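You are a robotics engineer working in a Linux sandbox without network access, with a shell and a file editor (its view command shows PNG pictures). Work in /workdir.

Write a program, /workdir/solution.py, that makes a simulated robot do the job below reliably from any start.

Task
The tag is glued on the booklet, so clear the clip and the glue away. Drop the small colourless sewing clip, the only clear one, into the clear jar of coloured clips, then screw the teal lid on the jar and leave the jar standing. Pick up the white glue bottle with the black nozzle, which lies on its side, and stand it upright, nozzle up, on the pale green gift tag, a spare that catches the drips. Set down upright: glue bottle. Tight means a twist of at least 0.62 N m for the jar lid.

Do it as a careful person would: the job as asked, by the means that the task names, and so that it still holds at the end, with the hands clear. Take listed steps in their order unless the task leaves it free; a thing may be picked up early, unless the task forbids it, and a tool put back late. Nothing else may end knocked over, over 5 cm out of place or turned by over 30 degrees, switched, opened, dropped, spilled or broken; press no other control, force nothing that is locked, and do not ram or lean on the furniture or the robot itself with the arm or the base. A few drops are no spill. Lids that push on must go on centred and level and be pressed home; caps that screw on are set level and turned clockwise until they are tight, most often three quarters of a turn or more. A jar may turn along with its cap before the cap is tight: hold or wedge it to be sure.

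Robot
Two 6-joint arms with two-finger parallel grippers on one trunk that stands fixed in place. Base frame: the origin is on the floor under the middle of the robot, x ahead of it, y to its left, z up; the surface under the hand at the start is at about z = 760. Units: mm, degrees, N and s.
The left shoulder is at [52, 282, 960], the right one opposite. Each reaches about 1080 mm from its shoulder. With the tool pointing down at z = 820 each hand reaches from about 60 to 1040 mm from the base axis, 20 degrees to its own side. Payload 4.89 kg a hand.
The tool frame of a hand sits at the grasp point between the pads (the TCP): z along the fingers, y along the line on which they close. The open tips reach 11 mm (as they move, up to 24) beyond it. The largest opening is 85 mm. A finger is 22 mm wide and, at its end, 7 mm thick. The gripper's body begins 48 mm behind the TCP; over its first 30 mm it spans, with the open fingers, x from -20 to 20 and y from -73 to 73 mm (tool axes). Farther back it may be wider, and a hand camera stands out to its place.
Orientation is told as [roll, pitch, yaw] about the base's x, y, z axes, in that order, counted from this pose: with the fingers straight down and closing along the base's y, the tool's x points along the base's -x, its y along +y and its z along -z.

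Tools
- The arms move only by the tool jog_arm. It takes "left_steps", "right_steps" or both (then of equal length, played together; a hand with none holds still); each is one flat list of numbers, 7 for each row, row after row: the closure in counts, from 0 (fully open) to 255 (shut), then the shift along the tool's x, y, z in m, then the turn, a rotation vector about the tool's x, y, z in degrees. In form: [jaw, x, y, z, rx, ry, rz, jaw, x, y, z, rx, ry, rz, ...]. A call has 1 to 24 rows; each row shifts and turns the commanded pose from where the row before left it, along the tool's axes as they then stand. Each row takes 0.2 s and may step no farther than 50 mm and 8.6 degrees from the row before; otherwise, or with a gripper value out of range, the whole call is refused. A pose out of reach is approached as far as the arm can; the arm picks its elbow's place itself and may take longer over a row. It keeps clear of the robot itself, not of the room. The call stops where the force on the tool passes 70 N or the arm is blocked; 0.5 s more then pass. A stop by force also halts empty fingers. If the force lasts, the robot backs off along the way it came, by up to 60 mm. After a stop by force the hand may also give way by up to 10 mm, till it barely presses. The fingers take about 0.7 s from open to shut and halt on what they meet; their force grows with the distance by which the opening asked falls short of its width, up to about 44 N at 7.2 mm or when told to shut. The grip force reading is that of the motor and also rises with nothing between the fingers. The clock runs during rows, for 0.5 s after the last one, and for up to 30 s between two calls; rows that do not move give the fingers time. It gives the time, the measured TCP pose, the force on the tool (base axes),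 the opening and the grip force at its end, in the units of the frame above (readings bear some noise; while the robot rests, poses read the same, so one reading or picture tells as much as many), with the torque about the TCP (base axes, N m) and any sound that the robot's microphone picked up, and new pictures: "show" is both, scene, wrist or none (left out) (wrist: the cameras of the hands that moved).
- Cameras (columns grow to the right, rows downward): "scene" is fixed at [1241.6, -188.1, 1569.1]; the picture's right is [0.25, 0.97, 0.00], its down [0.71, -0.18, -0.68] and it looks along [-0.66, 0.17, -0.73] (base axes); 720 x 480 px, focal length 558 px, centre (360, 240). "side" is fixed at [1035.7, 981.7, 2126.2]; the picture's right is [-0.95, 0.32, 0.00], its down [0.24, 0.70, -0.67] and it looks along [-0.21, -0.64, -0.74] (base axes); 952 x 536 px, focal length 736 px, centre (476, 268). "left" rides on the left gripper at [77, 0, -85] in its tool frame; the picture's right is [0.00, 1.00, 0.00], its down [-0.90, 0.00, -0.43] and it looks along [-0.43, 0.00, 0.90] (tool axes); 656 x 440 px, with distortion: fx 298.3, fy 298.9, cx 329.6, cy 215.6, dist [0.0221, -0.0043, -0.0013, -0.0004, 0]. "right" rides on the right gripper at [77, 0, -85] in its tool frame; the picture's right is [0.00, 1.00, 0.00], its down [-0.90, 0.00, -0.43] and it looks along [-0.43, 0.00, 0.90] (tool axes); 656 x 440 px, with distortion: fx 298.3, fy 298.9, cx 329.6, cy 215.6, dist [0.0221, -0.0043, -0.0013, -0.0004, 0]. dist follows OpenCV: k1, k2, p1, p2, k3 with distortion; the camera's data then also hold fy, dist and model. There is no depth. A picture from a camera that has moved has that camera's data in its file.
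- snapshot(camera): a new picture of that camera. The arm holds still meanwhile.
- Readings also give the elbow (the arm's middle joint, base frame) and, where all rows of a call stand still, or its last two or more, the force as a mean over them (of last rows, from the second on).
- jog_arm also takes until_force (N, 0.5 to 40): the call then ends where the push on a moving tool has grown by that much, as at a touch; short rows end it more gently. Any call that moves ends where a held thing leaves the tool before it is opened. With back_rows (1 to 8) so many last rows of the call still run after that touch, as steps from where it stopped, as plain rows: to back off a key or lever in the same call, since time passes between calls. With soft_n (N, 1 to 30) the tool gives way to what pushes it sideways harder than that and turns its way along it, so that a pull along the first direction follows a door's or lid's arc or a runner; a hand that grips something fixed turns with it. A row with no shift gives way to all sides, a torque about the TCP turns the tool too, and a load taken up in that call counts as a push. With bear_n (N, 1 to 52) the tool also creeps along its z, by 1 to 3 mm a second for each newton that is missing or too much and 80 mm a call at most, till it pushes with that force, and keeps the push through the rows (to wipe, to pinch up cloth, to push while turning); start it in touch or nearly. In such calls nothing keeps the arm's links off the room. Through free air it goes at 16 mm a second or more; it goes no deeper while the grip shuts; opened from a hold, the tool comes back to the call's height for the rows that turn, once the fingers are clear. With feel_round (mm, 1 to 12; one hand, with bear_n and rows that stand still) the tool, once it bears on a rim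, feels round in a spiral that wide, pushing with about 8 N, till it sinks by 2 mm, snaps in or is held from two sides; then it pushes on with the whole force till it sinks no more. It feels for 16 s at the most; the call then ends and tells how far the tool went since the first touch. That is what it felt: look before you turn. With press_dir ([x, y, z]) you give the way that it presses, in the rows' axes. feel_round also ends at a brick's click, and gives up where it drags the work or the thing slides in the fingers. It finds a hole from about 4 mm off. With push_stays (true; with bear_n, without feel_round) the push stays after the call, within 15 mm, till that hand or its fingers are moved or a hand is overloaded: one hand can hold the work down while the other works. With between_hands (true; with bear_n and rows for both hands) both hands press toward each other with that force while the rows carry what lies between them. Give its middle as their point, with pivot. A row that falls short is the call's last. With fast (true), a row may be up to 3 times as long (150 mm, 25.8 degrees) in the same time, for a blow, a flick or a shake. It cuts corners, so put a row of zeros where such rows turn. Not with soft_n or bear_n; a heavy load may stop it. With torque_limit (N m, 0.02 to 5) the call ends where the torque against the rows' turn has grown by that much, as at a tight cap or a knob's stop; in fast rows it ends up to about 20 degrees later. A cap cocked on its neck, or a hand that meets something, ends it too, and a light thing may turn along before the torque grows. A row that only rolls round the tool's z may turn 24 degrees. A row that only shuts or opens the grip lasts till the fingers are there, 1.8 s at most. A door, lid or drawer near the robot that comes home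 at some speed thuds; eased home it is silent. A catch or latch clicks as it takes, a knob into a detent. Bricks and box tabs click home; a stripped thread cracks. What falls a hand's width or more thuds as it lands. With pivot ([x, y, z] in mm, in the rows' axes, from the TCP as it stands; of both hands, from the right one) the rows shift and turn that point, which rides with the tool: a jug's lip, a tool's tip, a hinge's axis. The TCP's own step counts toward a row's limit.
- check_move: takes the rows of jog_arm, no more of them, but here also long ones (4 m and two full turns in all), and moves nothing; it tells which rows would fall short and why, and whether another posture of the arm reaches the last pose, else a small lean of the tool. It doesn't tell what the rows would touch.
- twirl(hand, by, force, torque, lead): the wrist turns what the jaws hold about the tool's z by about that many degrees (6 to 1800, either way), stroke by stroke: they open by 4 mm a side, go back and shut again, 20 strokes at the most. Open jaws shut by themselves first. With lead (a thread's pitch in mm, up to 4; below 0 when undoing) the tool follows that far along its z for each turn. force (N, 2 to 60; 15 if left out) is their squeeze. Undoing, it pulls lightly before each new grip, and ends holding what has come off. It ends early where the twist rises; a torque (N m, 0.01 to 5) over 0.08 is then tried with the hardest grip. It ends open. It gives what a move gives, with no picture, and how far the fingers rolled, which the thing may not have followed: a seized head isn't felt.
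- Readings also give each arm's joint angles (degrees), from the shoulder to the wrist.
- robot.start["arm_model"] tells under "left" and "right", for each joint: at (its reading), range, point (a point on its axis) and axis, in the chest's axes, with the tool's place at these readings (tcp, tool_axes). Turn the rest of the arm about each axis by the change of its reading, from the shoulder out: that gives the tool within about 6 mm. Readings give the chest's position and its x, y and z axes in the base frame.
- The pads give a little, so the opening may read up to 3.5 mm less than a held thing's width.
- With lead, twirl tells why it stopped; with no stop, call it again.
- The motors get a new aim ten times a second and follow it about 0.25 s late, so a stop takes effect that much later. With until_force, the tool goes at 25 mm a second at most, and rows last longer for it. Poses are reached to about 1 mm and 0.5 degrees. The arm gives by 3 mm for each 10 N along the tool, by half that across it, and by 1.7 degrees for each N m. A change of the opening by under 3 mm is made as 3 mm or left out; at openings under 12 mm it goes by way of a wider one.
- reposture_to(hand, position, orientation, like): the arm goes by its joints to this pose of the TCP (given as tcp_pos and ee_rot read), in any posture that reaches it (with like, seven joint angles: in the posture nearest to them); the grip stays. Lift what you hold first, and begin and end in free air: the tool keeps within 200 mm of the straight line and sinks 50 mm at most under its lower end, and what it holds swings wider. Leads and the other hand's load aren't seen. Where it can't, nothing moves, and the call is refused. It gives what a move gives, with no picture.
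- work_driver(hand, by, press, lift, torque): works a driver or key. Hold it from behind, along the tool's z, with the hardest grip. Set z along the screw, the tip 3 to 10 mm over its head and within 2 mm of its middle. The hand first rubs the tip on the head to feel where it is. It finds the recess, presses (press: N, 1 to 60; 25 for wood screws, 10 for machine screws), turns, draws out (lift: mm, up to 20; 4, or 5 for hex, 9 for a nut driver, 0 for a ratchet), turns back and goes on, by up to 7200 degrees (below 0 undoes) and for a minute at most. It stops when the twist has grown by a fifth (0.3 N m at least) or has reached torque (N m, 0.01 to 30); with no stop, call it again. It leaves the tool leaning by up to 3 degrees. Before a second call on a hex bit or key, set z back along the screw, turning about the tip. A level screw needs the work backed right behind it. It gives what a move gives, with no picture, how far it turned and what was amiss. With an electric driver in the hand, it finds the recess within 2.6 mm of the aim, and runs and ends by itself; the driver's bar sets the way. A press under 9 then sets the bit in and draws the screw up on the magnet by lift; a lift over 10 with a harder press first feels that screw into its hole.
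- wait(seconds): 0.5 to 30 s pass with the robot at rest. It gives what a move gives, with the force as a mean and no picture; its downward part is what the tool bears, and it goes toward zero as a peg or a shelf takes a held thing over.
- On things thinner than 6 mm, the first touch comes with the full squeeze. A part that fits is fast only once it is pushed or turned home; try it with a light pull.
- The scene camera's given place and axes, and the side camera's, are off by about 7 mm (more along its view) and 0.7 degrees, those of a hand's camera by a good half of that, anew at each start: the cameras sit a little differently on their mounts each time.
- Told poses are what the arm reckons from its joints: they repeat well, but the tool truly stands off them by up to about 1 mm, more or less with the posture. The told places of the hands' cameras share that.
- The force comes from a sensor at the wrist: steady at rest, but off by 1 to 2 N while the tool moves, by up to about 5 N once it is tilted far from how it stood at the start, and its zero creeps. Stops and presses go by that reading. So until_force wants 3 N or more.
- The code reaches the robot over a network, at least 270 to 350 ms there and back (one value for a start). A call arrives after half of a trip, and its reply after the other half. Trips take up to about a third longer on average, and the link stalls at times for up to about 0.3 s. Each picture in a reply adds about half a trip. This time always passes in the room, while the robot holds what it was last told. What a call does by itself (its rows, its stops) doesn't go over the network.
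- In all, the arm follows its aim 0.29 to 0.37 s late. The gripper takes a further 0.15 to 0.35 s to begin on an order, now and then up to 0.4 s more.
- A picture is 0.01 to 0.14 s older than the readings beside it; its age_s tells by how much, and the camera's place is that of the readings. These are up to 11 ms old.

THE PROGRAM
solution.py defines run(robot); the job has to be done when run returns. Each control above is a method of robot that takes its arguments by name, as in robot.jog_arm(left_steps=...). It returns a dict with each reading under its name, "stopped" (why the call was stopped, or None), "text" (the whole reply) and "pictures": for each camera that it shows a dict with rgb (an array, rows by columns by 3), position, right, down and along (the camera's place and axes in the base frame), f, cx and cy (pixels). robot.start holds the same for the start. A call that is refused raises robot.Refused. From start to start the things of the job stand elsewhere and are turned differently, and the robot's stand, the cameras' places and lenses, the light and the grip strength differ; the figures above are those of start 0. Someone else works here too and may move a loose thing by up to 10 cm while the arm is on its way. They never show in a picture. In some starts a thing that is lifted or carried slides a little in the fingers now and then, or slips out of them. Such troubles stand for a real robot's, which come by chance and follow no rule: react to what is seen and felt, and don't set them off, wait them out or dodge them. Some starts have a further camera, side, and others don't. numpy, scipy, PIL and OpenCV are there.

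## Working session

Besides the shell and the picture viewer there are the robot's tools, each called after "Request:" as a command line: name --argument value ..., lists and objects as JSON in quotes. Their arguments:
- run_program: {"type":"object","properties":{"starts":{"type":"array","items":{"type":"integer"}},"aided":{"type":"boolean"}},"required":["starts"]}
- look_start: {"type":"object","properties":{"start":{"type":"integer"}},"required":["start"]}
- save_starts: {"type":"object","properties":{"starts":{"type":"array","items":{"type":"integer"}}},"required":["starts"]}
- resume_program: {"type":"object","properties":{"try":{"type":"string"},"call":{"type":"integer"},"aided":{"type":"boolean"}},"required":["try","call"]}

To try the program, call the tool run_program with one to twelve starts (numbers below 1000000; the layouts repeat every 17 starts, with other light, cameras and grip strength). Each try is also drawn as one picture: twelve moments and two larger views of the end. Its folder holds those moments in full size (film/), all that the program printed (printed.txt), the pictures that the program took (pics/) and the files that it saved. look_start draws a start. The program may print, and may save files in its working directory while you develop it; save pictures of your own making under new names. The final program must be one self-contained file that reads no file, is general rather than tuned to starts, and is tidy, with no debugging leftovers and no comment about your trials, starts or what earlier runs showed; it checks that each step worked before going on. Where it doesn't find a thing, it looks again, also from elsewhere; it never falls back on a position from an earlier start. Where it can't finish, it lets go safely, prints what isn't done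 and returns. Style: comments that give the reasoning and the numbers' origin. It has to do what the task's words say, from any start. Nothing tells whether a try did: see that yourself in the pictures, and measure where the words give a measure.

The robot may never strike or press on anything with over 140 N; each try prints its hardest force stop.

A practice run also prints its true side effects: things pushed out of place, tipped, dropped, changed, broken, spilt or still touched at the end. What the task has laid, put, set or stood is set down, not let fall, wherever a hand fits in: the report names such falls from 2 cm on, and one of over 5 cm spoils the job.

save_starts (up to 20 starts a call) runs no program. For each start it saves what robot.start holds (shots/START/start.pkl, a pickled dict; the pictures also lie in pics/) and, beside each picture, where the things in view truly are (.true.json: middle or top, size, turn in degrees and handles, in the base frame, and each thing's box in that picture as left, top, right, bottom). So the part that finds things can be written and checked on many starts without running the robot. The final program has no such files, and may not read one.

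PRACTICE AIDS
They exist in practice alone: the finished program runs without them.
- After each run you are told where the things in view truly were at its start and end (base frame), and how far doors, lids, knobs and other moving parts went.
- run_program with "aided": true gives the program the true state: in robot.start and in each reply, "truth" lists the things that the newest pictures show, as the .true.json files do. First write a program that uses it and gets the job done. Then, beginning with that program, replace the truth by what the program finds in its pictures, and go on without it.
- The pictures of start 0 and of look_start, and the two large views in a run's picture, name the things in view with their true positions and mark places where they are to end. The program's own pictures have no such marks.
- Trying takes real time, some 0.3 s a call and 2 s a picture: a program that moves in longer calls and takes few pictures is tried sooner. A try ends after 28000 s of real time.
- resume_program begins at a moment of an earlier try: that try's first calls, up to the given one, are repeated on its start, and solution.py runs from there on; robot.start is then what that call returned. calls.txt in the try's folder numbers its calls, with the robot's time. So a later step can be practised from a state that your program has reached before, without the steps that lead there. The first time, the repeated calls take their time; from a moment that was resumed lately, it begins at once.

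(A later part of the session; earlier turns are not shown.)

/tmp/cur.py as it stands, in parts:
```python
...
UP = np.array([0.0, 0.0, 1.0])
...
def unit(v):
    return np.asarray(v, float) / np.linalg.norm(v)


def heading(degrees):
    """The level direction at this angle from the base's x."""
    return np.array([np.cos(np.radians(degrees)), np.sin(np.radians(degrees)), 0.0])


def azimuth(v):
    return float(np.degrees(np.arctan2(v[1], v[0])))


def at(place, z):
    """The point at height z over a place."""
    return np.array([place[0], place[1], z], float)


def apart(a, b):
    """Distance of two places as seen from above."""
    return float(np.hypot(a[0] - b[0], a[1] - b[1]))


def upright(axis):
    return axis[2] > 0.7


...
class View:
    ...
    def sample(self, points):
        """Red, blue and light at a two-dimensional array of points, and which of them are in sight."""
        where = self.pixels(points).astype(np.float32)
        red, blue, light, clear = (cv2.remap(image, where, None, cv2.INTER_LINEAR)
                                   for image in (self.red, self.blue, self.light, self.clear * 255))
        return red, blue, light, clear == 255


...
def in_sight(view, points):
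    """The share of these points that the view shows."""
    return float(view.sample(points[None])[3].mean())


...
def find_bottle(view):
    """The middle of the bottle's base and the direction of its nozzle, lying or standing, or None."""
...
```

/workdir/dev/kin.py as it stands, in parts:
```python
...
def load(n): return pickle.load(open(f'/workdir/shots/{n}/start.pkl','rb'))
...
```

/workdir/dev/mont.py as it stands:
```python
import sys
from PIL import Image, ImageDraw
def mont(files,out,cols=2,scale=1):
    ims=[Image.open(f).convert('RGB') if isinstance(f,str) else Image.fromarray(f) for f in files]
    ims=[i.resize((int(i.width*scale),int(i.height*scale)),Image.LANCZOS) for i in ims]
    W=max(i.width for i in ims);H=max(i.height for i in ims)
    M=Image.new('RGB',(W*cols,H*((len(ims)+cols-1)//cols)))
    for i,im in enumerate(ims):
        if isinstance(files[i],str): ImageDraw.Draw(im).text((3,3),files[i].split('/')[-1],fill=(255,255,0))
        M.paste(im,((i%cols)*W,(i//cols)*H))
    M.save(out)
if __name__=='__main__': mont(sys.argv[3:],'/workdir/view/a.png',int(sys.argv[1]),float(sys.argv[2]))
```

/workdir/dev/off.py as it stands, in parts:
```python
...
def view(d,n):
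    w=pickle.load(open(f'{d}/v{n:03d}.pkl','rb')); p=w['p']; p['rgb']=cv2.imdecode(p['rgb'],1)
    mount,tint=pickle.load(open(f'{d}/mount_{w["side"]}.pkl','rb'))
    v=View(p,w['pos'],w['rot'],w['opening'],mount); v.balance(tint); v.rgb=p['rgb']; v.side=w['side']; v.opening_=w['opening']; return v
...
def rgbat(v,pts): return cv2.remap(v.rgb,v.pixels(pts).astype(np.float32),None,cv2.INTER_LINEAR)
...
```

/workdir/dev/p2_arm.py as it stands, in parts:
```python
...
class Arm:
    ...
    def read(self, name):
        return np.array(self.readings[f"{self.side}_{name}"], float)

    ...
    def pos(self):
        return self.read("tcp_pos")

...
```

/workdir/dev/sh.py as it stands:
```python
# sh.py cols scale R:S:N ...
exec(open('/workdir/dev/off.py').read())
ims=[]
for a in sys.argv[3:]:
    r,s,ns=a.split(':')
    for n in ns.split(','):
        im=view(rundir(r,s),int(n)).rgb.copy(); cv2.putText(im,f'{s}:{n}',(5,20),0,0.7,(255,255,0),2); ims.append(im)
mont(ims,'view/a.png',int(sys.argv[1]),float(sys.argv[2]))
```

```bash
cd /workdir && for s in 50 51 52 53 54 55; do echo == $s; awk '/grasp bottle/{f=1} f' runs/034_start$s/log.txt | grep -E 'view|saw|TROUBLE|grasp|set_down' | head -22 | sed 's/array(//g' | cut -c1-130; done
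```

```text
== 50
286 grasp bottle 36.4 [937.4, -8.4, 790.9]
295 set_down True [-0.21, 0.27, -1.13] [-0.4, -0.4, -1.1] [0.01, -0.06, -0.04]
307 view 26 right [744.4, -155.9, 1021.0]
307   saw tag [651.92, -312.79, 760.0]
307   saw bottle ([ 698.6, -207.4,  781. ]), [0.6, 0.8, 0. ]))
316 view 27 right [764.6, -112.8, 847.7]
316 TROUBLE the bottle is not where it should be
331 view 28 right [742.6, -157.0, 1023.1]
331   saw tag [651.89, -313.1, 760.0]
331   saw bottle ([ 685.4, -297.2,  781. ]), [0.4, 0.9, 0. ]))
342 view 29 right [733.0, -193.2, 848.0]
342 TROUBLE the bottle is not where it should be
355 view 30 right [720.1, -239.5, 1023.9]
355   saw tag [651.81, -313.3, 760.0]
355   saw bottle ([ 685.4, -297.6,  781. ]), [0.4, 0.9, 0. ]))
365 view 31 right [733.0, -192.8, 848.7]
365 TROUBLE the bottle is not where it should be
378 view 32 right [720.5, -242.6, 1022.3]
378   saw tag [651.98, -313.28, 760.0]
378   saw bottle ([ 685.7, -297.8,  781. ]), [0.4, 0.9, 0. ]))
388 view 33 right [732.9, -193.0, 848.7]
388 TROUBLE the bottle is not where it should be
== 51
302 grasp bottle 36.4 [937.1, -8.9, 790.6]
312 set_down True [0.42, 0.01, -1.93] [0.1, -1.0, 1.8] [0.0, 0.02, 0.04]
324 view 26 right [769.7, -128.4, 1028.2]
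324   saw bottle ([ 763.7, -190.3,  781. ]), [0.1, 1. , 0. ]))
324   saw tag [675.43, -191.65, 760.0]
336 view 27 right [773.5, -75.8, 848.6]
336 TROUBLE the bottle is not where it should be
350 view 28 right [769.9, -128.8, 1033.0]
350   saw bottle ([ 732.2, -272.3,  781. ]), [0.2, 1. , 0. ]))
350   saw tag [675.58, -191.57, 760.0]
361 view 29 right [759.7, -161.0, 848.3]
369 view 30 right [750.2, -199.7, 790.4]
372 grasp bottle 37.2 [750.2, -199.7, 790.6]
381 view 31 right [673.2, -201.6, 860.0]
386 set_down True [0.76, 0.65, 0.3] [-0.2, -1.6, 2.2] [-0.17, 0.04, 0.03]
391 view 32 right [657.7, -256.3, 877.7]
== 52
288 grasp bottle 36.4 [936.8, -8.6, 790.3]
298 set_down True [-0.41, 0.37, -1.43] [0.4, 0.0, -1.5] [0.04, -0.01, 0.05]
309 view 26 right [712.9, -134.7, 1025.0]
309   saw bottle ([ 667.9, -177.1,  781. ]), [0.6, 0.8, 0. ]))
312 view 27 right [567.8, -60.6, 1007.3]
312   saw tag [556.4, -55.14, 760.0]
312   saw bottle ([ 667.5, -177.9,  781. ]), [0.6, 0.8, 0. ]))
321 view 28 right [734.1, -83.7, 847.1]
321 TROUBLE the bottle is not where it should be
336 view 29 right [714.0, -136.0, 1028.0]
336   saw bottle ([583. , -76.2, 781. ]), [ 1. , -0.1,  0. ]))
345 view 30 right [697.3, -88.4, 847.3]
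353 view 31 right [658.0, -84.8, 790.6]
355 grasp bottle 36.8 [658.0, -84.8, 790.8]
363 TROUBLE the right arm fell short of [547. -55. 860.]
386 view 32 right [655.5, -88.9, 1028.4]
386   saw tag [556.68, -54.66, 760.0]
386   saw bottle ([692.4, -89.1, 781. ]), [-1. ,  0.1,  0. ]))
398 view 33 right [578.3, -76.1, 848.2]
407 view 34 right [618.9, -80.3, 790.2]
409 grasp bottle 36.4 [618.9, -80.3, 790.4]
417 view 35 right [559.8, -65.0, 860.7]
== 53
285 grasp bottle 36.8 [937.4, -8.2, 791.1]
294 set_down True [0.53, -0.36, 3.87] [0.3, -0.6, 0.3] [-0.01, 0.2, 0.06]
305 view 26 right [743.6, -159.1, 1034.4]
305   saw tag [685.91, -359.65, 760.0]
305   saw bottle ([ 699.3, -208.8,  781. ]), [0.6, 0.8, 0. ]))
309 view 27 right [695.7, -360.0, 1012.5]
309   saw tag [685.65, -359.34, 760.0]
309   saw bottle ([ 698.7, -209.1,  781. ]), [0.6, 0.8, 0. ]))
318 view 28 right [763.7, -114.1, 848.0]
318 TROUBLE the bottle is not where it should be
332 view 29 right [742.4, -161.7, 1031.0]
332   saw tag [685.96, -359.82, 760.0]
332   saw bottle ([ 642.4, -290.2,  781. ]), [0.6, 0.8, 0. ]))
342 view 30 right [707.4, -195.4, 848.6]
350 view 31 right [684.8, -228.2, 791.4]
353 grasp bottle 36.8 [684.8, -228.2, 791.3]
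361 view 32 right [681.0, -368.8, 859.4]
366 set_down True [-0.49, 0.28, 1.68] [-0.7, -1.4, 3.1] [-0.14, 0.28, 0.06]
371 view 33 right [646.9, -425.2, 871.7]
== 54
299 grasp bottle 36.3 [938.6, 41.2, 790.5]
308 set_down True [-0.38, -0.22, 1.07] [0.2, 0.1, 0.1] [-0.04, 0.07, 0.02]
320 view 27 right [741.0, -158.2, 1026.5]
320   saw bottle ([ 697.1, -209.5,  781. ]), [0.6, 0.8, 0. ]))
329 view 28 right [764.3, -116.2, 848.4]
337 view 29 right [740.5, -148.5, 790.9]
339 grasp bottle 36.3 [740.4, -148.5, 791.0]
341 TROUBLE the right arm was stopped in row 5 (right hand): the held thing left the tool; the commanded pose is now the measured 
354 view 30 right [740.3, -161.6, 1025.9]
354   saw bottle ([ 696.7, -209.1,  781. ]), [0.6, 0.8, 0. ]))
364 view 31 right [763.9, -115.3, 848.1]
372 view 32 right [739.8, -148.8, 790.4]
375 grasp bottle 36.3 [739.8, -148.7, 790.5]
383 view 33 right [590.4, -289.7, 860.4]
388 set_down True [0.41, -0.03, -1.22] [1.0, -1.2, 3.0] [-0.06, 0.16, 0.16]
393 view 34 right [560.2, -339.9, 873.7]
== 55
298 grasp bottle 36.8 [936.7, -7.3, 790.7]
300 TROUBLE the right arm was stopped in row 7 (right hand): the held thing left the tool; the commanded pose is now the measured 
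317 view 26 right [897.6, -23.8, 1017.8]
317   saw bottle ([891. , -43.1, 781. ]), [0.6, 0.8, 0. ]))
322 view 27 right [711.9, -330.3, 999.2]
322   saw tag [698.0, -331.5, 760.0]
327 view 28 right [675.0, -148.6, 1079.5]
338 view 29 right [895.2, -37.0, 848.3]
346 view 30 right [917.4, -2.6, 790.0]
349 grasp bottle 37.1 [917.4, -2.7, 790.2]
358 set_down True [0.03, 0.15, -0.93] [0.8, -0.4, 0.7] [-0.12, 0.19, 0.1]
369 view 31 right [747.1, -157.1, 1020.8]
369   saw bottle ([ 700.4, -208.9,  781. ]), [0.6, 0.8, 0. ]))
369   saw tag [697.58, -331.7, 760.0]
379 view 32 right [763.9, -113.7, 847.7]
387 view 33 right [741.9, -146.6, 791.0]
390 grasp bottle 36.8 [741.9, -146.6, 791.1]
398 view 34 right [692.9, -340.1, 859.8]
403 set_down True [0.05, -0.05, -0.5] [1.0, -0.4, 1.0] [-0.07, 0.11, 0.14]
408 view 35 right [662.4, -392.4, 874.9]
```

```bash
cd /workdir && python3 dev/sh.py 3 0.8 34:50:26,27,28,29 34:51:26,27,28 34:52:29,32
```

```text
(no output)
```

View /workdir/view/a.png

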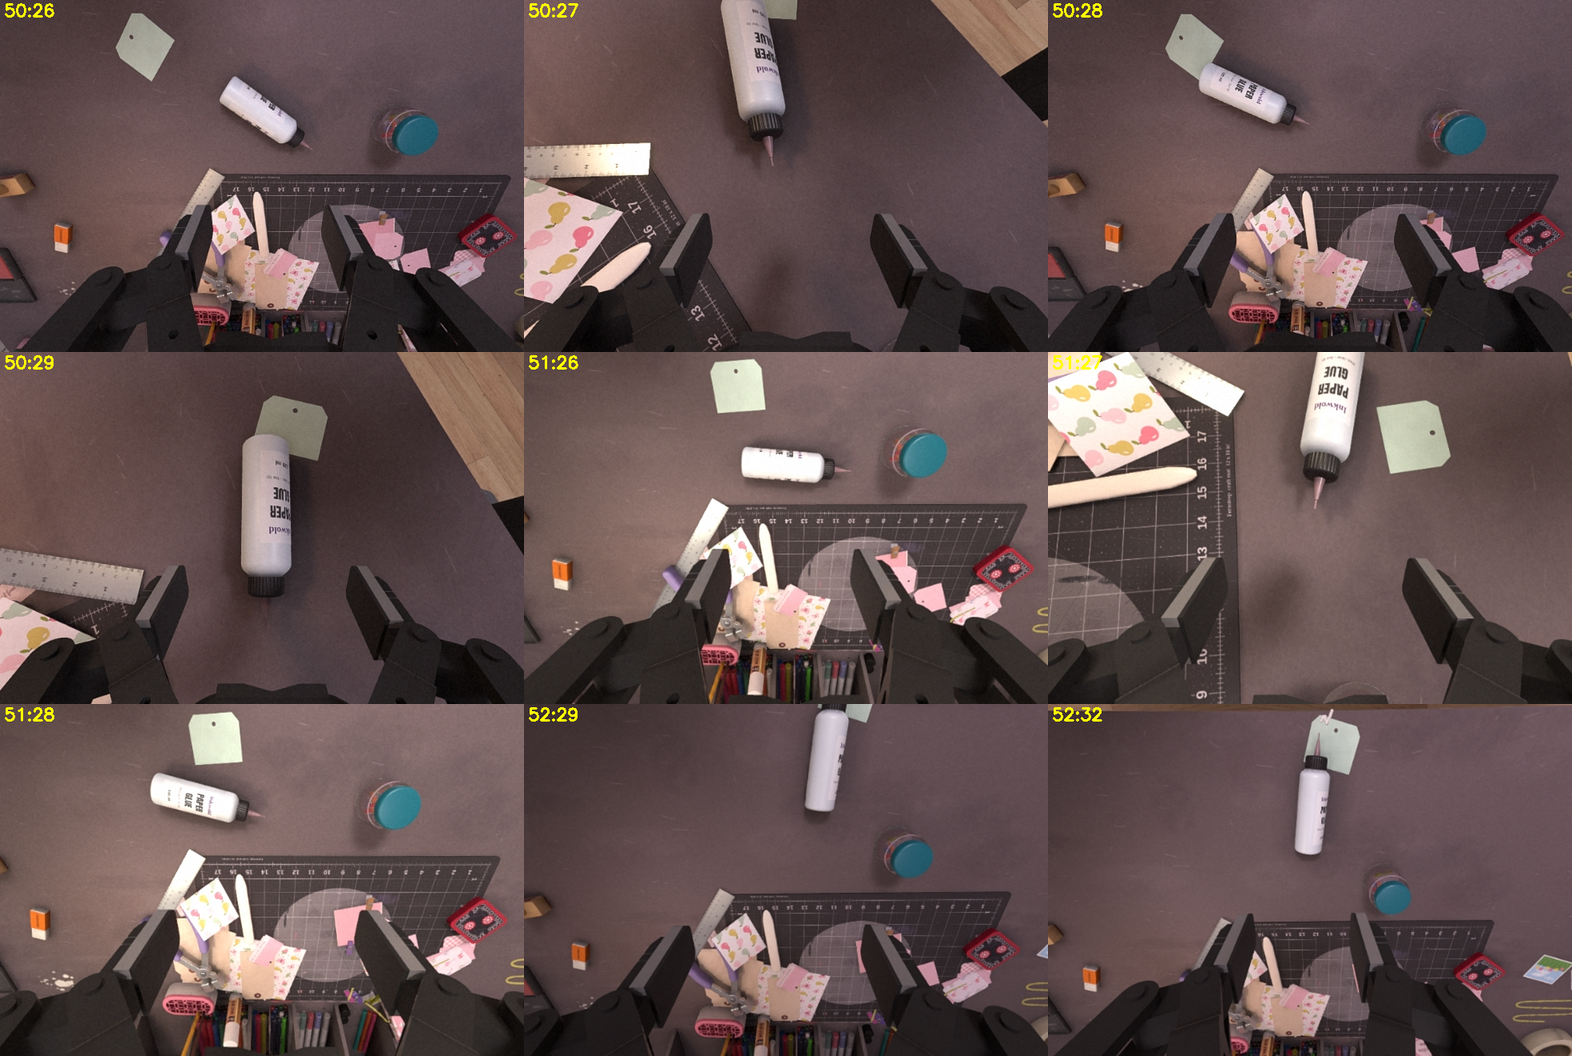

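```bash
cd /workdir && cat > dev/t43.py <<'E'
exec(open('/workdir/dev/off.py').read())
rec=[]
def dbg(*a):
    if a[0].strip()=='bottle?': rec.append(a[1:])
out=[]
for d in sorted(glob.glob('runs/034_start*')+glob.glob('runs/031_start*')+glob.glob('runs/024_start*')):
    for f in sorted(glob.glob(d+'/v???.pkl')):
        n=int(f[-7:-4]); v=view(d,n)
        if v.pos[2]<1000: continue
        rec.clear(); r=find_bottle(v)
        if r is None or upright(r[1]): continue
        good=[x for x in rec if x[0] is r][0]
        mid=r[0]+55*r[1]
        oth=[x for x in rec if not upright(x[0][1]) and x[0][1]@r[1]<-0.9 and apart(x[0][0]+55*x[0][1],mid)<25]
        ends=in_sight(v,np.array([r[0]+a*r[1] for a in range(-20,131,10)]))
        out.append((d[5:],n,r[0][:2],azimuth(r[1]),good[1],good[2],oth[0][1] if oth else -1,oth[0][2] if oth else -1,ends))
pickle.dump(out,open('/tmp/t43.pkl','wb'))
A=np.array([o[4:] for o in out]); print(len(A)); print(np.percentile(A,[0,1,5,50,95,99,100],axis=0))
for o in out:
    if o[5]-o[7]<0.45 or o[5]<1.6: print(o[0],o[1],o[2],np.round(o[3]),np.round(o[4:],2))
E
export OMP_NUM_THREADS=1; time python3 dev/t43.py
```

```text
204
[[0.62 1.03 0.42 0.   0.75]
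 [0.63 1.18 0.58 0.   0.88]
 [0.68 1.38 0.66 0.   0.94]
 [0.88 1.8  0.81 0.89 1.  ]
 [0.98 1.91 0.94 1.31 1.  ]
 [0.99 1.93 0.98 1.47 1.  ]
 [1.   1.99 0.99 1.55 1.  ]]
024_start34 26 [ 763.56 -190.78] 85.0 [0.95 1.51 0.88 1.03 1.  ]
024_start37 3 [907.51  -3.11] 54.0 [0.69 1.6  0.67 1.39 1.  ]
031_start38 8 [971.33  39.4 ] -125.0 [0.7  1.03 0.81 0.   1.  ]
031_start38 11 [909.64 -50.56] 54.0 [0.79 1.62 0.85 1.42 0.94]
031_start38 45 [ 780.97 -142.85] 54.0 [0.8  1.6  0.92 0.93 1.  ]
031_start39 2 [858.45  -0.09] 53.0 [0.89 1.6  0.87 1.32 1.  ]
031_start39 3 [919.39  84.23] -126.0 [0.82 1.24 0.76 1.31 1.  ]
031_start39 13 [857.57   0.28] 54.0 [0.95 1.46 0.98 1.17 1.  ]
031_start39 17 [858.01   0.34] 54.0 [0.98 1.45 0.99 1.17 1.  ]
031_start39 29 [858.3   -0.21] 54.0 [0.9  1.59 0.88 1.31 1.  ]
031_start39 30 [919.92  84.39] -126.0 [0.82 1.18 0.77 1.23 1.  ]
031_start39 34 [857.83   0.14] 54.0 [0.98 1.49 0.97 1.2  0.94]
031_start39 44 [858.33   0.  ] 54.0 [0.94 1.48 0.9  1.21 1.  ]
031_start39 45 [919.55  84.47] -126.0 [0.85 1.18 0.78 1.26 1.  ]
031_start39 52 [858.3   -0.05] 54.0 [0.98 1.38 0.92 1.09 1.  ]
031_start39 53 [919.26  83.82] -126.0 [0.78 1.29 0.71 1.39 1.  ]
031_start41 31 [907.34 -48.83] 53.0 [0.84 1.61 0.76 1.37 0.94]
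031_start41 46 [ 985.51 -157.53] -175.0 [0.75 1.09 0.75 0.   0.94]
031_start42 3 [858.52 -51.21] 54.0 [0.77 1.48 0.75 1.37 1.  ]
031_start42 8 [920.57  39.93] -125.0 [0.83 1.35 0.86 0.   0.94]
031_start43 43 [887.48 -59.72] 55.0 [0.96 1.78 0.88 1.48 1.  ]
031_start43 53 [ 661.17 -190.31] 56.0 [0.97 1.58 0.95 1.01 1.  ]
034_start44 3 [908.93  -2.64] 54.0 [0.64 1.56 0.71 1.4  0.94]
034_start46 26 [ 668.53 -178.14] 56.0 [0.98 1.59 0.95 1.05 1.  ]
034_start49 28 [ 793.2  -191.87] 85.0 [0.95 1.52 0.88 1.01 1.  ]
034_start50 28 [ 685.38 -297.22] 66.0 [0.93 1.42 0.92 0.71 1.  ]
034_start51 26 [ 763.73 -190.27] 85.0 [0.99 1.43 0.96 0.91 1.  ]
034_start51 28 [ 732.25 -272.28] 76.0 [1.   1.34 0.99 0.92 1.  ]
034_start52 29 [583.02 -76.24] -6.0 [0.95 1.38 0.98 0.   0.88]
034_start52 32 [692.42 -89.09] 174.0 [0.95 1.71 0.93 1.29 1.  ]
034_start53 29 [ 642.38 -290.24] 56.0 [0.77 1.38 0.8  1.27 1.  ]
034_start54 3 [971.73  85.33] -127.0 [0.77 1.39 0.67 1.55 0.88]
034_start55 26 [891.   -43.14] 56.0 [0.87 1.9  0.74 1.54 1.  ]
real	1m39.688s
user	1m38.215s
sys	0m1.107s
```

```bash
cd /workdir && cat > dev/t44.py <<'E'
exec(open('/workdir/dev/off.py').read())
out=pickle.load(open('/tmp/t43.pkl','rb'))
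pick=[('034_start52',29),('034_start52',32),('034_start53',29),('034_start54',3),('034_start55',26),('034_start50',28),('031_start39',13),('031_start39',29),('031_start39',30),('031_start41',31),('031_start43',43),('031_start38',11),('031_start41',46),('034_start44',3),('034_start51',28)]
ims=[]
for d,n in pick:
    o=[o for o in out if o[0]==d and o[1]==n][0]; v=view('runs/'+d,n)
    base=at(o[2],781); ax=heading(o[3]); ac=np.cross(UP,ax)
    A,B=np.meshgrid(np.arange(-45,160,0.4),np.arange(-40,40,0.4))
    im=rgbat(v,base+A[...,None]*ax+B[...,None]*ac).copy()
    im=(255*(im/255.)**0.7).astype(np.uint8)
    cv2.putText(im,f'{d[-2:]}:{n}',(5,20),0,0.6,(255,255,0),2); ims.append(im)
mont(ims,'view/a.png',3,1.0)
E
python3 dev/t44.py
```

```text
(no output)
```

View /workdir/view/a.png

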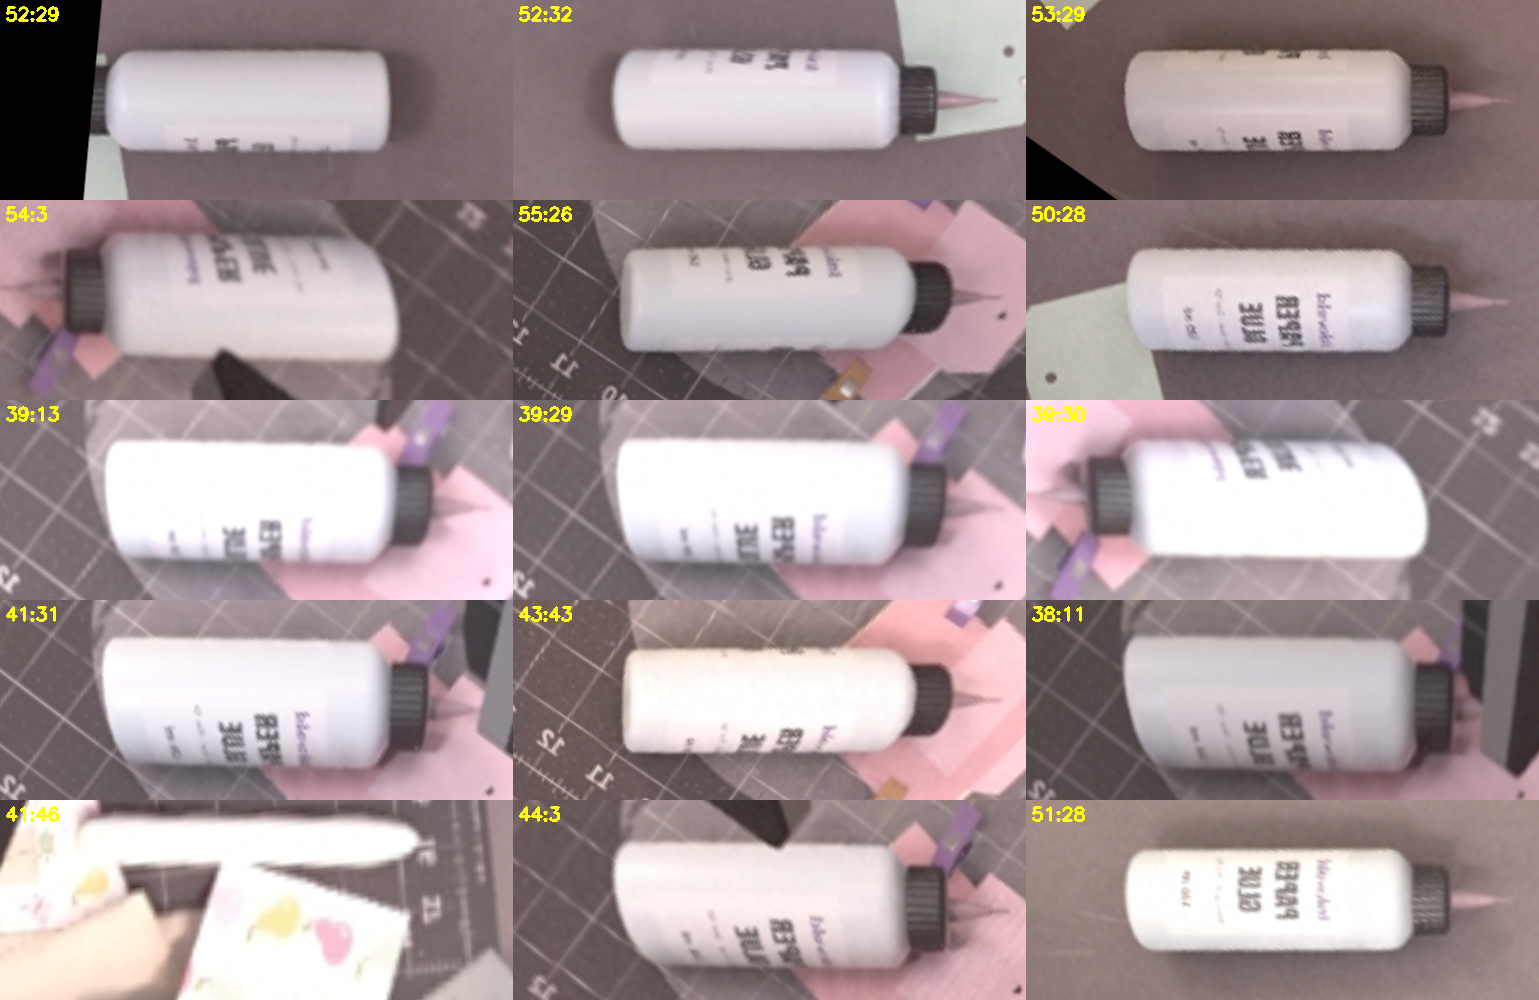

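```bash
cd /workdir && cat > dev/t45.py <<'E'
exec(open('/workdir/dev/off.py').read())
# collects both-direction fits once
rec=[]
def dbg(*a):
    if a[0].strip()=='bottle?': rec.append(a[1:])
out=[]
for d in sorted(glob.glob('runs/034_start*')+glob.glob('runs/031_start*')+glob.glob('runs/024_start*')+glob.glob('runs/016_start*')):
    for f in sorted(glob.glob(d+'/v???.pkl')):
        n=int(f[-7:-4]); v=view(d,n)
        if v.pos[2]<1000: continue
        rec.clear(); r=find_bottle(v)
        if any(x[1]>0.5 for x in rec): out.append((d,n,list(rec),r))
pickle.dump(out,open('/tmp/t45.pkl','wb')); print(len(out))
E
export OMP_NUM_THREADS=1; time python3 dev/t45.py
```

```text
444
real	2m19.012s
user	2m16.043s
sys	0m1.539s
```

```bash
cd /workdir && cat > dev/t46.py <<'E'
exec(open('/workdir/dev/off.py').read())
data=pickle.load(open('/tmp/t45.pkl','rb'))
def cap_edge(view,base,axis):
    across=unit(np.cross(view.pos-base,axis)); facing=np.cross(axis,across)
    if (view.pos-base-125*axis)@axis>0: facing=-facing
    ang=np.radians(np.linspace(-50,50,7))[:,None]
    rim=125*axis+14*(np.sin(ang)*across+np.cos(ang)*facing)
    al=np.linspace(114,123,7)[:,None]*axis
    edge=np.array([al-14*across,al+14*across,rim])
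    out=np.array([-across,across,axis])[:,None]
    shifts=np.array([a*axis+b*across for a in np.arange(-5,5.1,1) for b in np.arange(-3,3.1,1)])[:,None,None]
    i,o=(view.sample((base+shifts+edge+by*out).reshape(len(shifts),-1,3)) for by in(-1.5,1.5))
    step=(np.clip(o[2]-i[2],-0.3,0.3)*(i[3]&o[3])).reshape(len(shifts),3,-1).mean(2)
    k=np.argmax(step.sum(1)); return step[k].mean(),step[k]
rows=[]
for d,n,rec,r in data:
    v=view(d,n)
    ly=[x for x in rec if not upright(x[0][1]) and x[1]>0.5]
    if not ly: continue
    E=[(cap_edge(v,*x[0]),x) for x in ly]
    E.sort(key=lambda e:-e[0][0]); (e,st),x=E[0]; mid=x[0][0]+55*x[0][1]
    oth=[y for y in rec if not upright(y[0][1]) and y[0][1]@x[0][1]<-0.9 and apart(y[0][0]+55*y[0][1],mid)<25]
    eo=cap_edge(v,*oth[0][0])[0] if oth else -1
    ob=np.degrees(np.arccos(unit(v.pos-mid)[2]))
    rows.append((d[5:],n,x[0][0][:2],azimuth(x[0][1]),x[1],x[2],e,eo,oth[0][2] if oth else -1,ob,r is x[0],None if r is None else upright(r[1])))
pickle.dump(rows,open('/tmp/t46.pkl','wb'))
A=np.array([r[4:10] for r in rows if r[4]>0.6 and r[5]>1]); print(len(A)); print(np.percentile(A,[0,1,5,50,95,99,100],axis=0))
for r in rows:
    if r[4]>0.6 and (r[6]-r[7]<0.12 or r[6]<0.18 or not r[10]): print(r[0],r[1],r[2],np.round(r[3]),np.round(r[4:10],2),r[10:])
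E
python3 dev/t46.py
```

```text
271
[[ 0.62  1.09 -0.   -1.   -1.    9.81]
 [ 0.63  1.23  0.03 -1.   -1.   10.08]
 [ 0.68  1.4   0.08 -0.01  0.   11.18]
 [ 0.88  1.79  0.28  0.02  0.87 33.03]
 [ 0.97  1.91  0.3   0.06  1.32 47.32]
 [ 0.98  1.93  0.3   0.08  1.42 56.11]
 [ 1.    1.99  0.3   0.1   1.54 57.13]]
016_start20 6 [909.87   3.15] 56.0 [ 0.86  0.    0.04 -0.    0.5  47.8 ] (False, None)
016_start20 7 [908.94   3.44] 56.0 [ 0.93  1.76  0.06  0.    0.47 48.32] (True, np.False_)
016_start20 8 [971.46  90.25] -125.0 [ 0.81  0.93  0.04  0.    0.   31.33] (False, None)
016_start20 23 [ 827.53 -552.39] -95.0 [ 0.77  0.    0.05  0.    0.   54.86] (False, None)
016_start21 1 [ 916.21 -286.26] 146.0 [ 0.86  0.    0.    0.    0.   60.38] (False, None)
016_start21 3 [ 975.19 -161.18] -175.0 [ 0.79  1.23  0.16 -1.   -1.   57.1 ] (False, None)
016_start21 6 [909.79 -44.33] 54.0 [ 0.85  0.    0.1  -0.02  0.   43.88] (False, None)
016_start21 7 [908.9  -45.68] 55.0 [ 1.    0.    0.08 -0.    0.53 43.01] (False, None)
016_start21 23 [1117.96  -97.24] 167.0 [ 0.81 -0.    0.05  0.    0.   50.56] (False, None)
016_start22 6 [860.43   4.99] 56.0 [ 0.84  1.76  0.12 -0.02  0.5  43.98] (True, np.False_)
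016_start22 7 [858.88   5.45] 56.0 [ 0.78  0.    0.08  0.03  0.5  46.27] (False, None)
016_start22 8 [920.91  91.79] -124.0 [ 0.9   0.95  0.06  0.    0.   22.99] (False, None)
016_start23 2 [977.88 -17.01] -129.0 [ 0.66  1.4   0.04  0.    0.   48.25] (False, None)
016_start23 4 [909.7  -97.85] 55.0 [ 0.74  1.78  0.3   0.    0.   31.89] (False, None)
016_start23 5 [ 908.27 -350.82] 145.0 [ 0.66  0.12  0.02  0.01  0.   47.03] (False, None)
016_start23 7 [970.   -9.3] -125.0 [ 0.91  0.    0.03  0.    0.   37.45] (False, None)
016_start23 22 [975.61 -11.15] -126.0 [ 0.62  0.71  0.    0.06  1.55 52.49] (False, None)
016_start24 6 [909.57 -44.26] 54.0 [ 0.83  0.    0.1  -0.05  0.   43.81] (False, None)
016_start24 7 [969.55  41.49] -125.0 [ 0.92  0.    0.02  0.    0.   42.27] (False, None)
016_start24 12 [910.57 -48.21] 54.0 [ 0.72  0.    0.13  0.    0.58 46.87] (False, None)
016_start24 22 [ 827.51 -600.31] -95.0 [ 0.64  0.92  0.07  0.01  0.   54.05] (False, None)
016_start25 2 [859.5  -50.61] 54.0 [ 0.94  0.    0.11  0.04  1.34 40.35] (False, None)
016_start25 12 [861.86 -49.31] 55.0 [ 0.69  1.76  0.26  0.01  0.   46.79] (False, None)
016_start25 23 [ 918.46 -156.72] -131.0 [ 0.65  0.88  0.16  0.09  1.45 36.95] (False, np.False_)
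016_start26 2 [ 877.12 -170.53] 4.0 [ 0.77  0.    0.01  0.    0.   56.32] (False, None)
016_start26 6 [910.41 -43.98] 54.0 [ 0.75  0.    0.1  -0.02  0.   44.93] (False, None)
016_start26 7 [970.29  41.53] -125.0 [ 0.82  0.    0.02 -1.   -1.   42.91] (False, None)
016_start26 24 [910.48 -48.13] 55.0 [ 0.91  0.    0.   -0.05  0.63 44.13] (False, None)
016_start27 3 [907.36  -1.42] 54.0 [ 0.67  1.45  0.3   0.02  1.34 38.05] (False, np.False_)
016_start27 6 [909.87   3.7 ] 55.0 [ 0.87  0.    0.07 -0.03  0.49 47.24] (False, None)
016_start27 7 [909.81   5.95] 55.0 [ 0.93  0.    0.   -0.01  0.46 47.83] (False, None)
016_start27 8 [897.6  -14.21] 55.0 [ 0.61  0.    0.   -1.   -1.   28.52] (False, None)
024_start34 6 [910.39 -44.94] 55.0 [ 0.74  1.8   0.12 -0.01  0.54 44.6 ] (False, None)
024_start35 3 [975.97  32.22] -129.0 [ 0.83  1.41  0.03  0.01  0.   44.44] (False, None)
024_start35 7 [971.09  41.33] -126.0 [ 0.88  0.    0.01 -1.   -1.   43.41] (False, None)
024_start35 23 [911.1  -48.13] 55.0 [ 0.98  0.    0.   -0.01  0.63 44.1 ] (False, None)
024_start36 3 [982.12  28.13] -134.0 [ 0.75  1.41  0.05 -1.   -1.   44.66] (False, None)
024_start36 6 [911.77 -42.94] 54.0 [ 0.77  0.    0.1   0.01  0.   44.5 ] (False, None)
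024_start36 7 [910.13 -45.55] 55.0 [ 0.91  0.    0.02 -0.    0.   43.23] (False, None)
024_start36 30 [ 733.31 -151.73] 55.0 [ 0.85  1.81  0.1   0.04  0.69 43.24] (True, np.False_)
024_start36 34 [ 733.   -153.35] 56.0 [ 0.82  1.76  0.11  0.03  0.71 42.96] (True, np.False_)
024_start36 38 [ 733.21 -153.13] 56.0 [ 0.83  1.79  0.11  0.03  0.7  42.91] (True, np.False_)
024_start36 42 [ 732.35 -152.26] 56.0 [ 0.81  1.81  0.11  0.04  0.7  43.17] (True, np.False_)
024_start36 46 [ 732.68 -150.78] 56.0 [ 0.8   1.76  0.12  0.04  0.69 43.18] (True, np.False_)
024_start37 6 [910.08   3.43] 56.0 [ 0.9   1.72  0.08 -0.02  0.51 48.08] (True, np.False_)
024_start37 7 [909.87   4.71] 56.0 [ 0.81  1.75  0.05 -0.    0.48 48.62] (True, np.False_)
024_start37 8 [972.07  90.34] -125.0 [ 0.79  0.89  0.03  0.    0.   31.6 ] (False, None)
024_start37 22 [ 827.64 -550.27] -95.0 [ 0.83  0.    0.05  0.    0.   54.8 ] (False, None)
031_start38 6 [911.14 -43.11] 54.0 [ 0.73  0.    0.1  -0.04  0.   44.07] (False, None)
031_start38 7 [909.37 -45.33] 55.0 [ 0.95  0.    0.07 -0.    0.53 43.28] (False, None)
031_start38 8 [909.51 -48.53] 55.0 [ 0.81  0.    0.19  0.05  1.03 30.54] (False, np.False_)
031_start38 11 [909.64 -50.56] 54.0 [ 0.79  1.62  0.17  0.03  1.42 41.96] (True, np.False_)
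031_start38 40 [ 780.53 -142.32] 54.0 [0.81 1.68 0.18 0.   0.   9.81] (False, None)
031_start38 41 [ 778.04 -147.15] 54.0 [ 0.85  1.18  0.15  0.    0.   24.23] (False, None)
031_start38 42 [847.82 -54.88] -127.0 [ 0.88  0.74  0.03  0.    0.   41.43] (False, None)
031_start38 43 [ 782.57 -141.12] 54.0 [ 0.88  1.83  0.13  0.03  1.06 18.23] (True, np.False_)
031_start38 44 [ 782.38 -141.18] 55.0 [ 0.92  1.89  0.14  0.03  1.08 26.51] (True, np.False_)
031_start38 46 [853.74 -61.94] -131.0 [ 0.75  0.92  0.01  0.    0.   51.65] (False, None)
031_start38 48 [ 771.7 -155.2] 52.0 [ 0.69  0.46  0.14  0.    0.   52.04] (False, None)
031_start38 50 [844.81 -55.12] -126.0 [ 0.9   0.64  0.04  0.01  1.78 43.63] (False, np.False_)
031_start38 51 [ 783.1  -141.31] 54.0 [ 0.98  1.75  0.11  0.03  1.08 30.27] (True, np.False_)
031_start39 3 [857.05  -2.66] 54.0 [ 0.76  1.31  0.3   0.01  1.24 36.24] (False, np.False_)
031_start39 6 [860.09   2.83] 56.0 [ 0.83  1.81  0.09  0.    0.54 44.93] (True, np.False_)
031_start39 7 [858.96   3.9 ] 56.0 [ 0.72  1.79  0.13  0.03  0.49 47.28] (True, np.False_)
031_start39 8 [921.19  90.65] -124.0 [ 0.91  0.97  0.08  0.    0.   23.24] (False, None)
031_start39 19 [857.11  -1.81] 55.0 [ 0.94  1.4   0.3   0.    0.   26.31] (False, None)
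031_start39 25 [860.04   2.93] 56.0 [ 0.82  1.8   0.09  0.01  0.53 44.75] (True, np.False_)
031_start39 26 [859.05   4.06] 56.0 [ 0.77  1.86  0.13  0.04  0.5  47.35] (True, np.False_)
031_start39 27 [921.65  90.64] -125.0 [ 0.86  0.96  0.08  0.    0.   23.45] (False, None)
031_start39 30 [857.31  -2.31] 54.0 [ 0.77  1.23  0.3   0.02  1.18 36.12] (False, np.False_)
031_start39 40 [859.74   2.76] 56.0 [ 0.83  1.76  0.08 -0.    0.54 44.73] (True, np.False_)
031_start39 41 [859.48   4.29] 56.0 [ 0.82  1.8   0.14  0.03  0.5  47.35] (True, np.False_)
031_start39 42 [921.11  90.76] -124.0 [ 0.84  0.95  0.07  0.    0.   23.52] (False, None)
031_start39 45 [857.19  -2.27] 54.0 [ 0.78  1.26  0.3   0.01  1.18 36.23] (False, np.False_)
031_start39 53 [856.98  -1.85] 54.0 [ 0.71  1.39  0.3   0.02  1.29 36.06] (False, np.False_)
031_start39 56 [859.84   2.79] 56.0 [ 0.81  1.76  0.07  0.01  0.52 44.98] (True, np.False_)
031_start39 57 [859.06   4.15] 56.0 [ 0.75  1.76  0.14  0.03  0.5  47.26] (True, np.False_)
031_start39 58 [921.29  90.76] -124.0 [ 0.85  0.94  0.07  0.    0.   23.08] (False, None)
031_start40 2 [975.28 -15.93] -128.0 [ 0.74  1.34  0.03  0.    0.   49.14] (False, None)
031_start40 3 [978.16 -21.2 ] -132.0 [ 0.8   1.33 -0.   -1.   -1.   49.27] (False, None)
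031_start40 4 [910.36 -99.16] 56.0 [ 0.84  1.72  0.3   0.    0.   32.53] (False, None)
031_start40 7 [970.27  -8.65] -125.0 [ 0.88  0.62  0.03  0.    0.   37.12] (False, None)
031_start40 36 [909.8  -98.16] 55.0 [ 0.86  0.    0.05 -0.03  0.75 42.78] (False, None)
031_start40 39 [ 822.15 -140.32] 54.0 [ 0.91  1.67  0.28  0.    0.   11.18] (False, None)
031_start40 42 [ 823.64 -138.35] 53.0 [ 0.76  0.    0.1   0.01  0.   34.59] (False, None)
031_start40 46 [ 670.67 -206.72] 54.0 [ 0.91  0.    0.17  0.01  0.98 35.28] (False, None)
031_start41 3 [907.78 -50.41] 52.0 [ 0.8   0.    0.11 -0.03  1.18 45.01] (False, None)
031_start41 6 [910.3  -44.47] 55.0 [ 0.88  0.    0.09 -0.03  0.   44.81] (False, None)
031_start41 18 [909.74 -44.84] 55.0 [ 0.85  0.    0.08  0.02  0.   44.78] (False, None)
031_start41 19 [970.4   42.38] -125.0 [ 0.82  0.    0.    0.    0.   42.66] (False, None)
031_start41 23 [907.57 -49.18] 52.0 [ 0.76  0.    0.09  0.02  1.36 44.67] (False, None)
031_start41 34 [907.3  -48.84] 51.0 [ 0.8   0.    0.11  0.03  1.33 44.52] (False, None)
031_start41 37 [909.8  -44.84] 55.0 [ 0.83  0.    0.08  0.05  0.   44.62] (False, None)
031_start41 38 [970.28  42.29] -125.0 [ 0.87  0.    0.01  0.    0.   42.81] (False, None)
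031_start41 46 [ 985.51 -157.53] -175.0 [ 0.75  1.09  0.13  0.    0.   57.13] (True, np.False_)
031_start41 48 [957.52  17.85] -125.0 [ 0.63  0.    0.05 -1.   -1.   52.6 ] (False, None)
031_start41 50 [969.86  42.24] -125.0 [ 0.85  0.    0.01  0.    0.   42.61] (False, None)
031_start41 55 [ 931.56 -164.92] -174.0 [ 0.85  0.    0.   -1.   -1.   54.16] (False, None)
031_start41 56 [907.41 -48.5 ] 51.0 [ 0.83  0.    0.1   0.03  1.37 44.84] (False, None)
031_start41 59 [910.13 -43.98] 55.0 [ 0.88  0.    0.08  0.02  0.   44.94] (False, None)
031_start41 60 [970.56  42.69] -125.0 [ 0.85  0.    0.02  0.    0.   42.56] (False, None)
031_start42 2 [923.4   37.15] -126.0 [ 0.85  1.4   0.03  0.03  0.   40.13] (False, None)
031_start42 8 [859.07 -48.5 ] 55.0 [ 0.86  0.    0.19  0.06  1.35 22.66] (False, np.False_)
031_start43 3 [976.57  31.6 ] -130.0 [ 0.94  1.34  0.02  0.    0.   44.2 ] (False, None)
031_start43 6 [909.56 -45.86] 55.0 [ 0.94  1.76  0.12 -0.01  0.   44.45] (False, None)
031_start43 7 [909.1  -47.08] 56.0 [ 0.99  0.    0.05  0.02  0.49 43.68] (False, None)
031_start43 26 [825.82 674.94] -15.0 [ 0.78  0.    0.04 -1.   -1.   55.61] (False, None)
031_start43 45 [ 918.32 -286.68] 148.0 [ 0.63  0.11  0.05  0.    0.   37.31] (False, None)
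031_start43 54 [ 661.66 -190.31] 55.0 [ 0.93  0.    0.2   0.01  0.93 33.17] (False, None)
034_start44 5 [ 819.04 -677.94] 85.0 [ 0.91 -0.    0.01  0.    0.   57.26] (False, None)
034_start44 6 [911.02   4.65] 55.0 [ 0.88  0.    0.06 -0.02  0.52 47.58] (False, None)
034_start44 7 [970.28  92.35] -125.0 [ 0.96  0.49  0.    0.    0.   47.56] (False, None)
034_start44 8 [972.41  91.32] -125.0 [ 0.88  0.93  0.04  0.    0.   30.94] (False, None)
034_start45 2 [ 873.7  -173.29] 5.0 [ 0.65  0.    0.02  0.    0.   56.33] (False, None)
034_start45 3 [908.51 -51.69] 51.0 [ 0.89  0.    0.05  0.01  1.39 45.38] (False, None)
034_start45 6 [909.65 -45.25] 55.0 [ 0.85  1.8   0.18 -0.01  0.54 44.53] (False, None)
034_start45 7 [909.41 -45.48] 55.0 [ 0.94  0.    0.08 -0.    0.52 43.76] (False, None)
034_start45 22 [ 827.41 -600.95] -95.0 [ 0.7   0.    0.08  0.01  0.   56.86] (False, None)
034_start45 27 [ 698.55 -210.41] 56.0 [ 0.61  0.    0.09 -0.01  0.   39.65] (False, None)
034_start46 6 [909.01 -44.16] 55.0 [ 0.95  1.72  0.13 -0.02  0.51 44.71] (False, None)
034_start46 7 [908.44 -45.35] 56.0 [ 0.99  0.    0.05  0.    0.53 43.82] (False, None)
034_start47 5 [ 865.68 -726.1 ] 86.0 [ 0.71  0.    0.   -1.   -1.   59.88] (False, None)
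034_start47 7 [ 965.74 -297.95] 146.0 [ 0.71  0.82 -0.   -1.   -1.   17.15] (False, None)
034_start47 8 [959.86 -48.39] 53.0 [ 0.77  0.    0.07  0.02  0.95 39.24] (False, None)
034_start47 14 [ 897.19 -606.21] -109.0 [ 0.63  0.    0.   -0.04  0.22 62.55] (False, None)
034_start48 6 [910.1  -44.57] 55.0 [ 0.88  0.    0.08 -0.    0.   44.37] (False, None)
034_start48 7 [909.75 -45.53] 56.0 [ 0.97  0.    0.06  0.    0.52 43.34] (False, None)
034_start48 8 [910.8  -47.29] 55.0 [ 0.92  0.    0.17  0.04  0.93 31.88] (False, None)
034_start49 2 [ 863.47 -187.84] 10.0 [ 0.7   0.    0.   -1.   -1.   56.06] (False, None)
034_start49 8 [1025.38   39.49] -127.0 [ 0.89  0.98  0.    0.    0.   40.  ] (False, None)
034_start49 25 [962.24 -45.4 ] 54.0 [ 0.88  0.    0.1   0.02  0.58 47.65] (False, None)
034_start50 3 [977.05  30.51] -131.0 [ 0.78  1.4   0.05  0.    0.   43.64] (False, None)
034_start50 6 [911.83 -42.21] 54.0 [ 0.72  0.    0.1   0.03  0.   44.55] (False, None)
034_start50 7 [970.89  41.27] -125.0 [ 0.85  0.    0.01 -1.   -1.   42.49] (False, None)
034_start51 2 [ 868.14 -170.2 ] 1.0 [ 0.79  0.    0.08  0.    0.   55.05] (False, None)
034_start51 7 [968.9   40.01] -125.0 [ 0.95  0.    0.03  0.02  0.   42.17] (False, None)
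034_start51 8 [910.49 -48.59] 55.0 [ 0.87  0.    0.16  0.03  0.78 31.95] (False, None)
034_start52 2 [ 878.5 -171.9] 5.0 [ 0.94  0.    0.    0.    0.   55.46] (False, None)
034_start52 3 [981.33  28.27] -134.0 [ 0.78  1.43  0.03 -1.   -1.   44.48] (False, None)
034_start52 6 [910.12 -44.9 ] 55.0 [ 0.91  1.86  0.15 -0.02  0.52 44.09] (False, None)
034_start52 7 [909.86 -45.23] 55.0 [ 0.96  0.    0.07  0.    0.5  43.65] (False, None)
034_start52 22 [991.3   26.01] -138.0 [ 0.86  0.   -0.02 -1.   -1.   56.27] (False, None)
034_start52 29 [690.76 -87.58] 174.0 [0.98 0.   0.12 0.1  1.38 8.22] (False, np.False_)
034_start53 7 [908.58 -46.2 ] 56.0 [ 0.94  0.    0.03  0.02  0.56 43.79] (False, None)
034_start53 22 [970.49  43.31] -125.0 [ 0.82  0.   -0.01 -1.   -1.   57.08] (False, None)
034_start54 2 [ 862.71 -201.79] 28.0 [ 0.65  0.    0.1  -1.   -1.   55.04] (False, None)
034_start54 3 [907.47  -1.84] 54.0 [ 0.67  1.55  0.3   0.01  1.39 38.38] (False, np.False_)
034_start54 5 [ 820.   -678.93] 86.0 [ 0.86  0.    0.01  0.    0.   57.43] (False, None)
034_start54 6 [911.28   4.22] 55.0 [ 0.83  0.    0.05 -0.03  0.51 47.95] (False, None)
034_start54 7 [970.55  91.8 ] -125.0 [ 0.95  0.49  0.    0.    0.   47.62] (False, None)
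034_start54 8 [973.04  90.34] -125.0 [ 0.88  0.97  0.05  0.    0.   31.73] (False, None)
034_start55 3 [907.34 -50.18] 44.0 [ 0.67  0.    0.   -1.   -1.   45.11] (False, None)
034_start55 6 [908.76 -44.78] 54.0 [ 0.85  0.    0.1  -0.01  0.54 43.98] (False, None)
034_start55 7 [969.29  41.53] -125.0 [ 0.82  0.    0.03  0.    0.   42.53] (False, None)
034_start55 23 [ 910.5  -297.73] 144.0 [ 0.61  0.01 -0.    0.    0.   37.17] (False, None)
034_start55 27 [ 883.39 -779.32] -3.0 [ 0.92  0.    0.    0.    0.   60.47] (False, None)
034_start55 28 [ 919.07 -284.9 ] 149.0 [ 0.65  0.12  0.04  0.    0.   37.49] (False, None)
```

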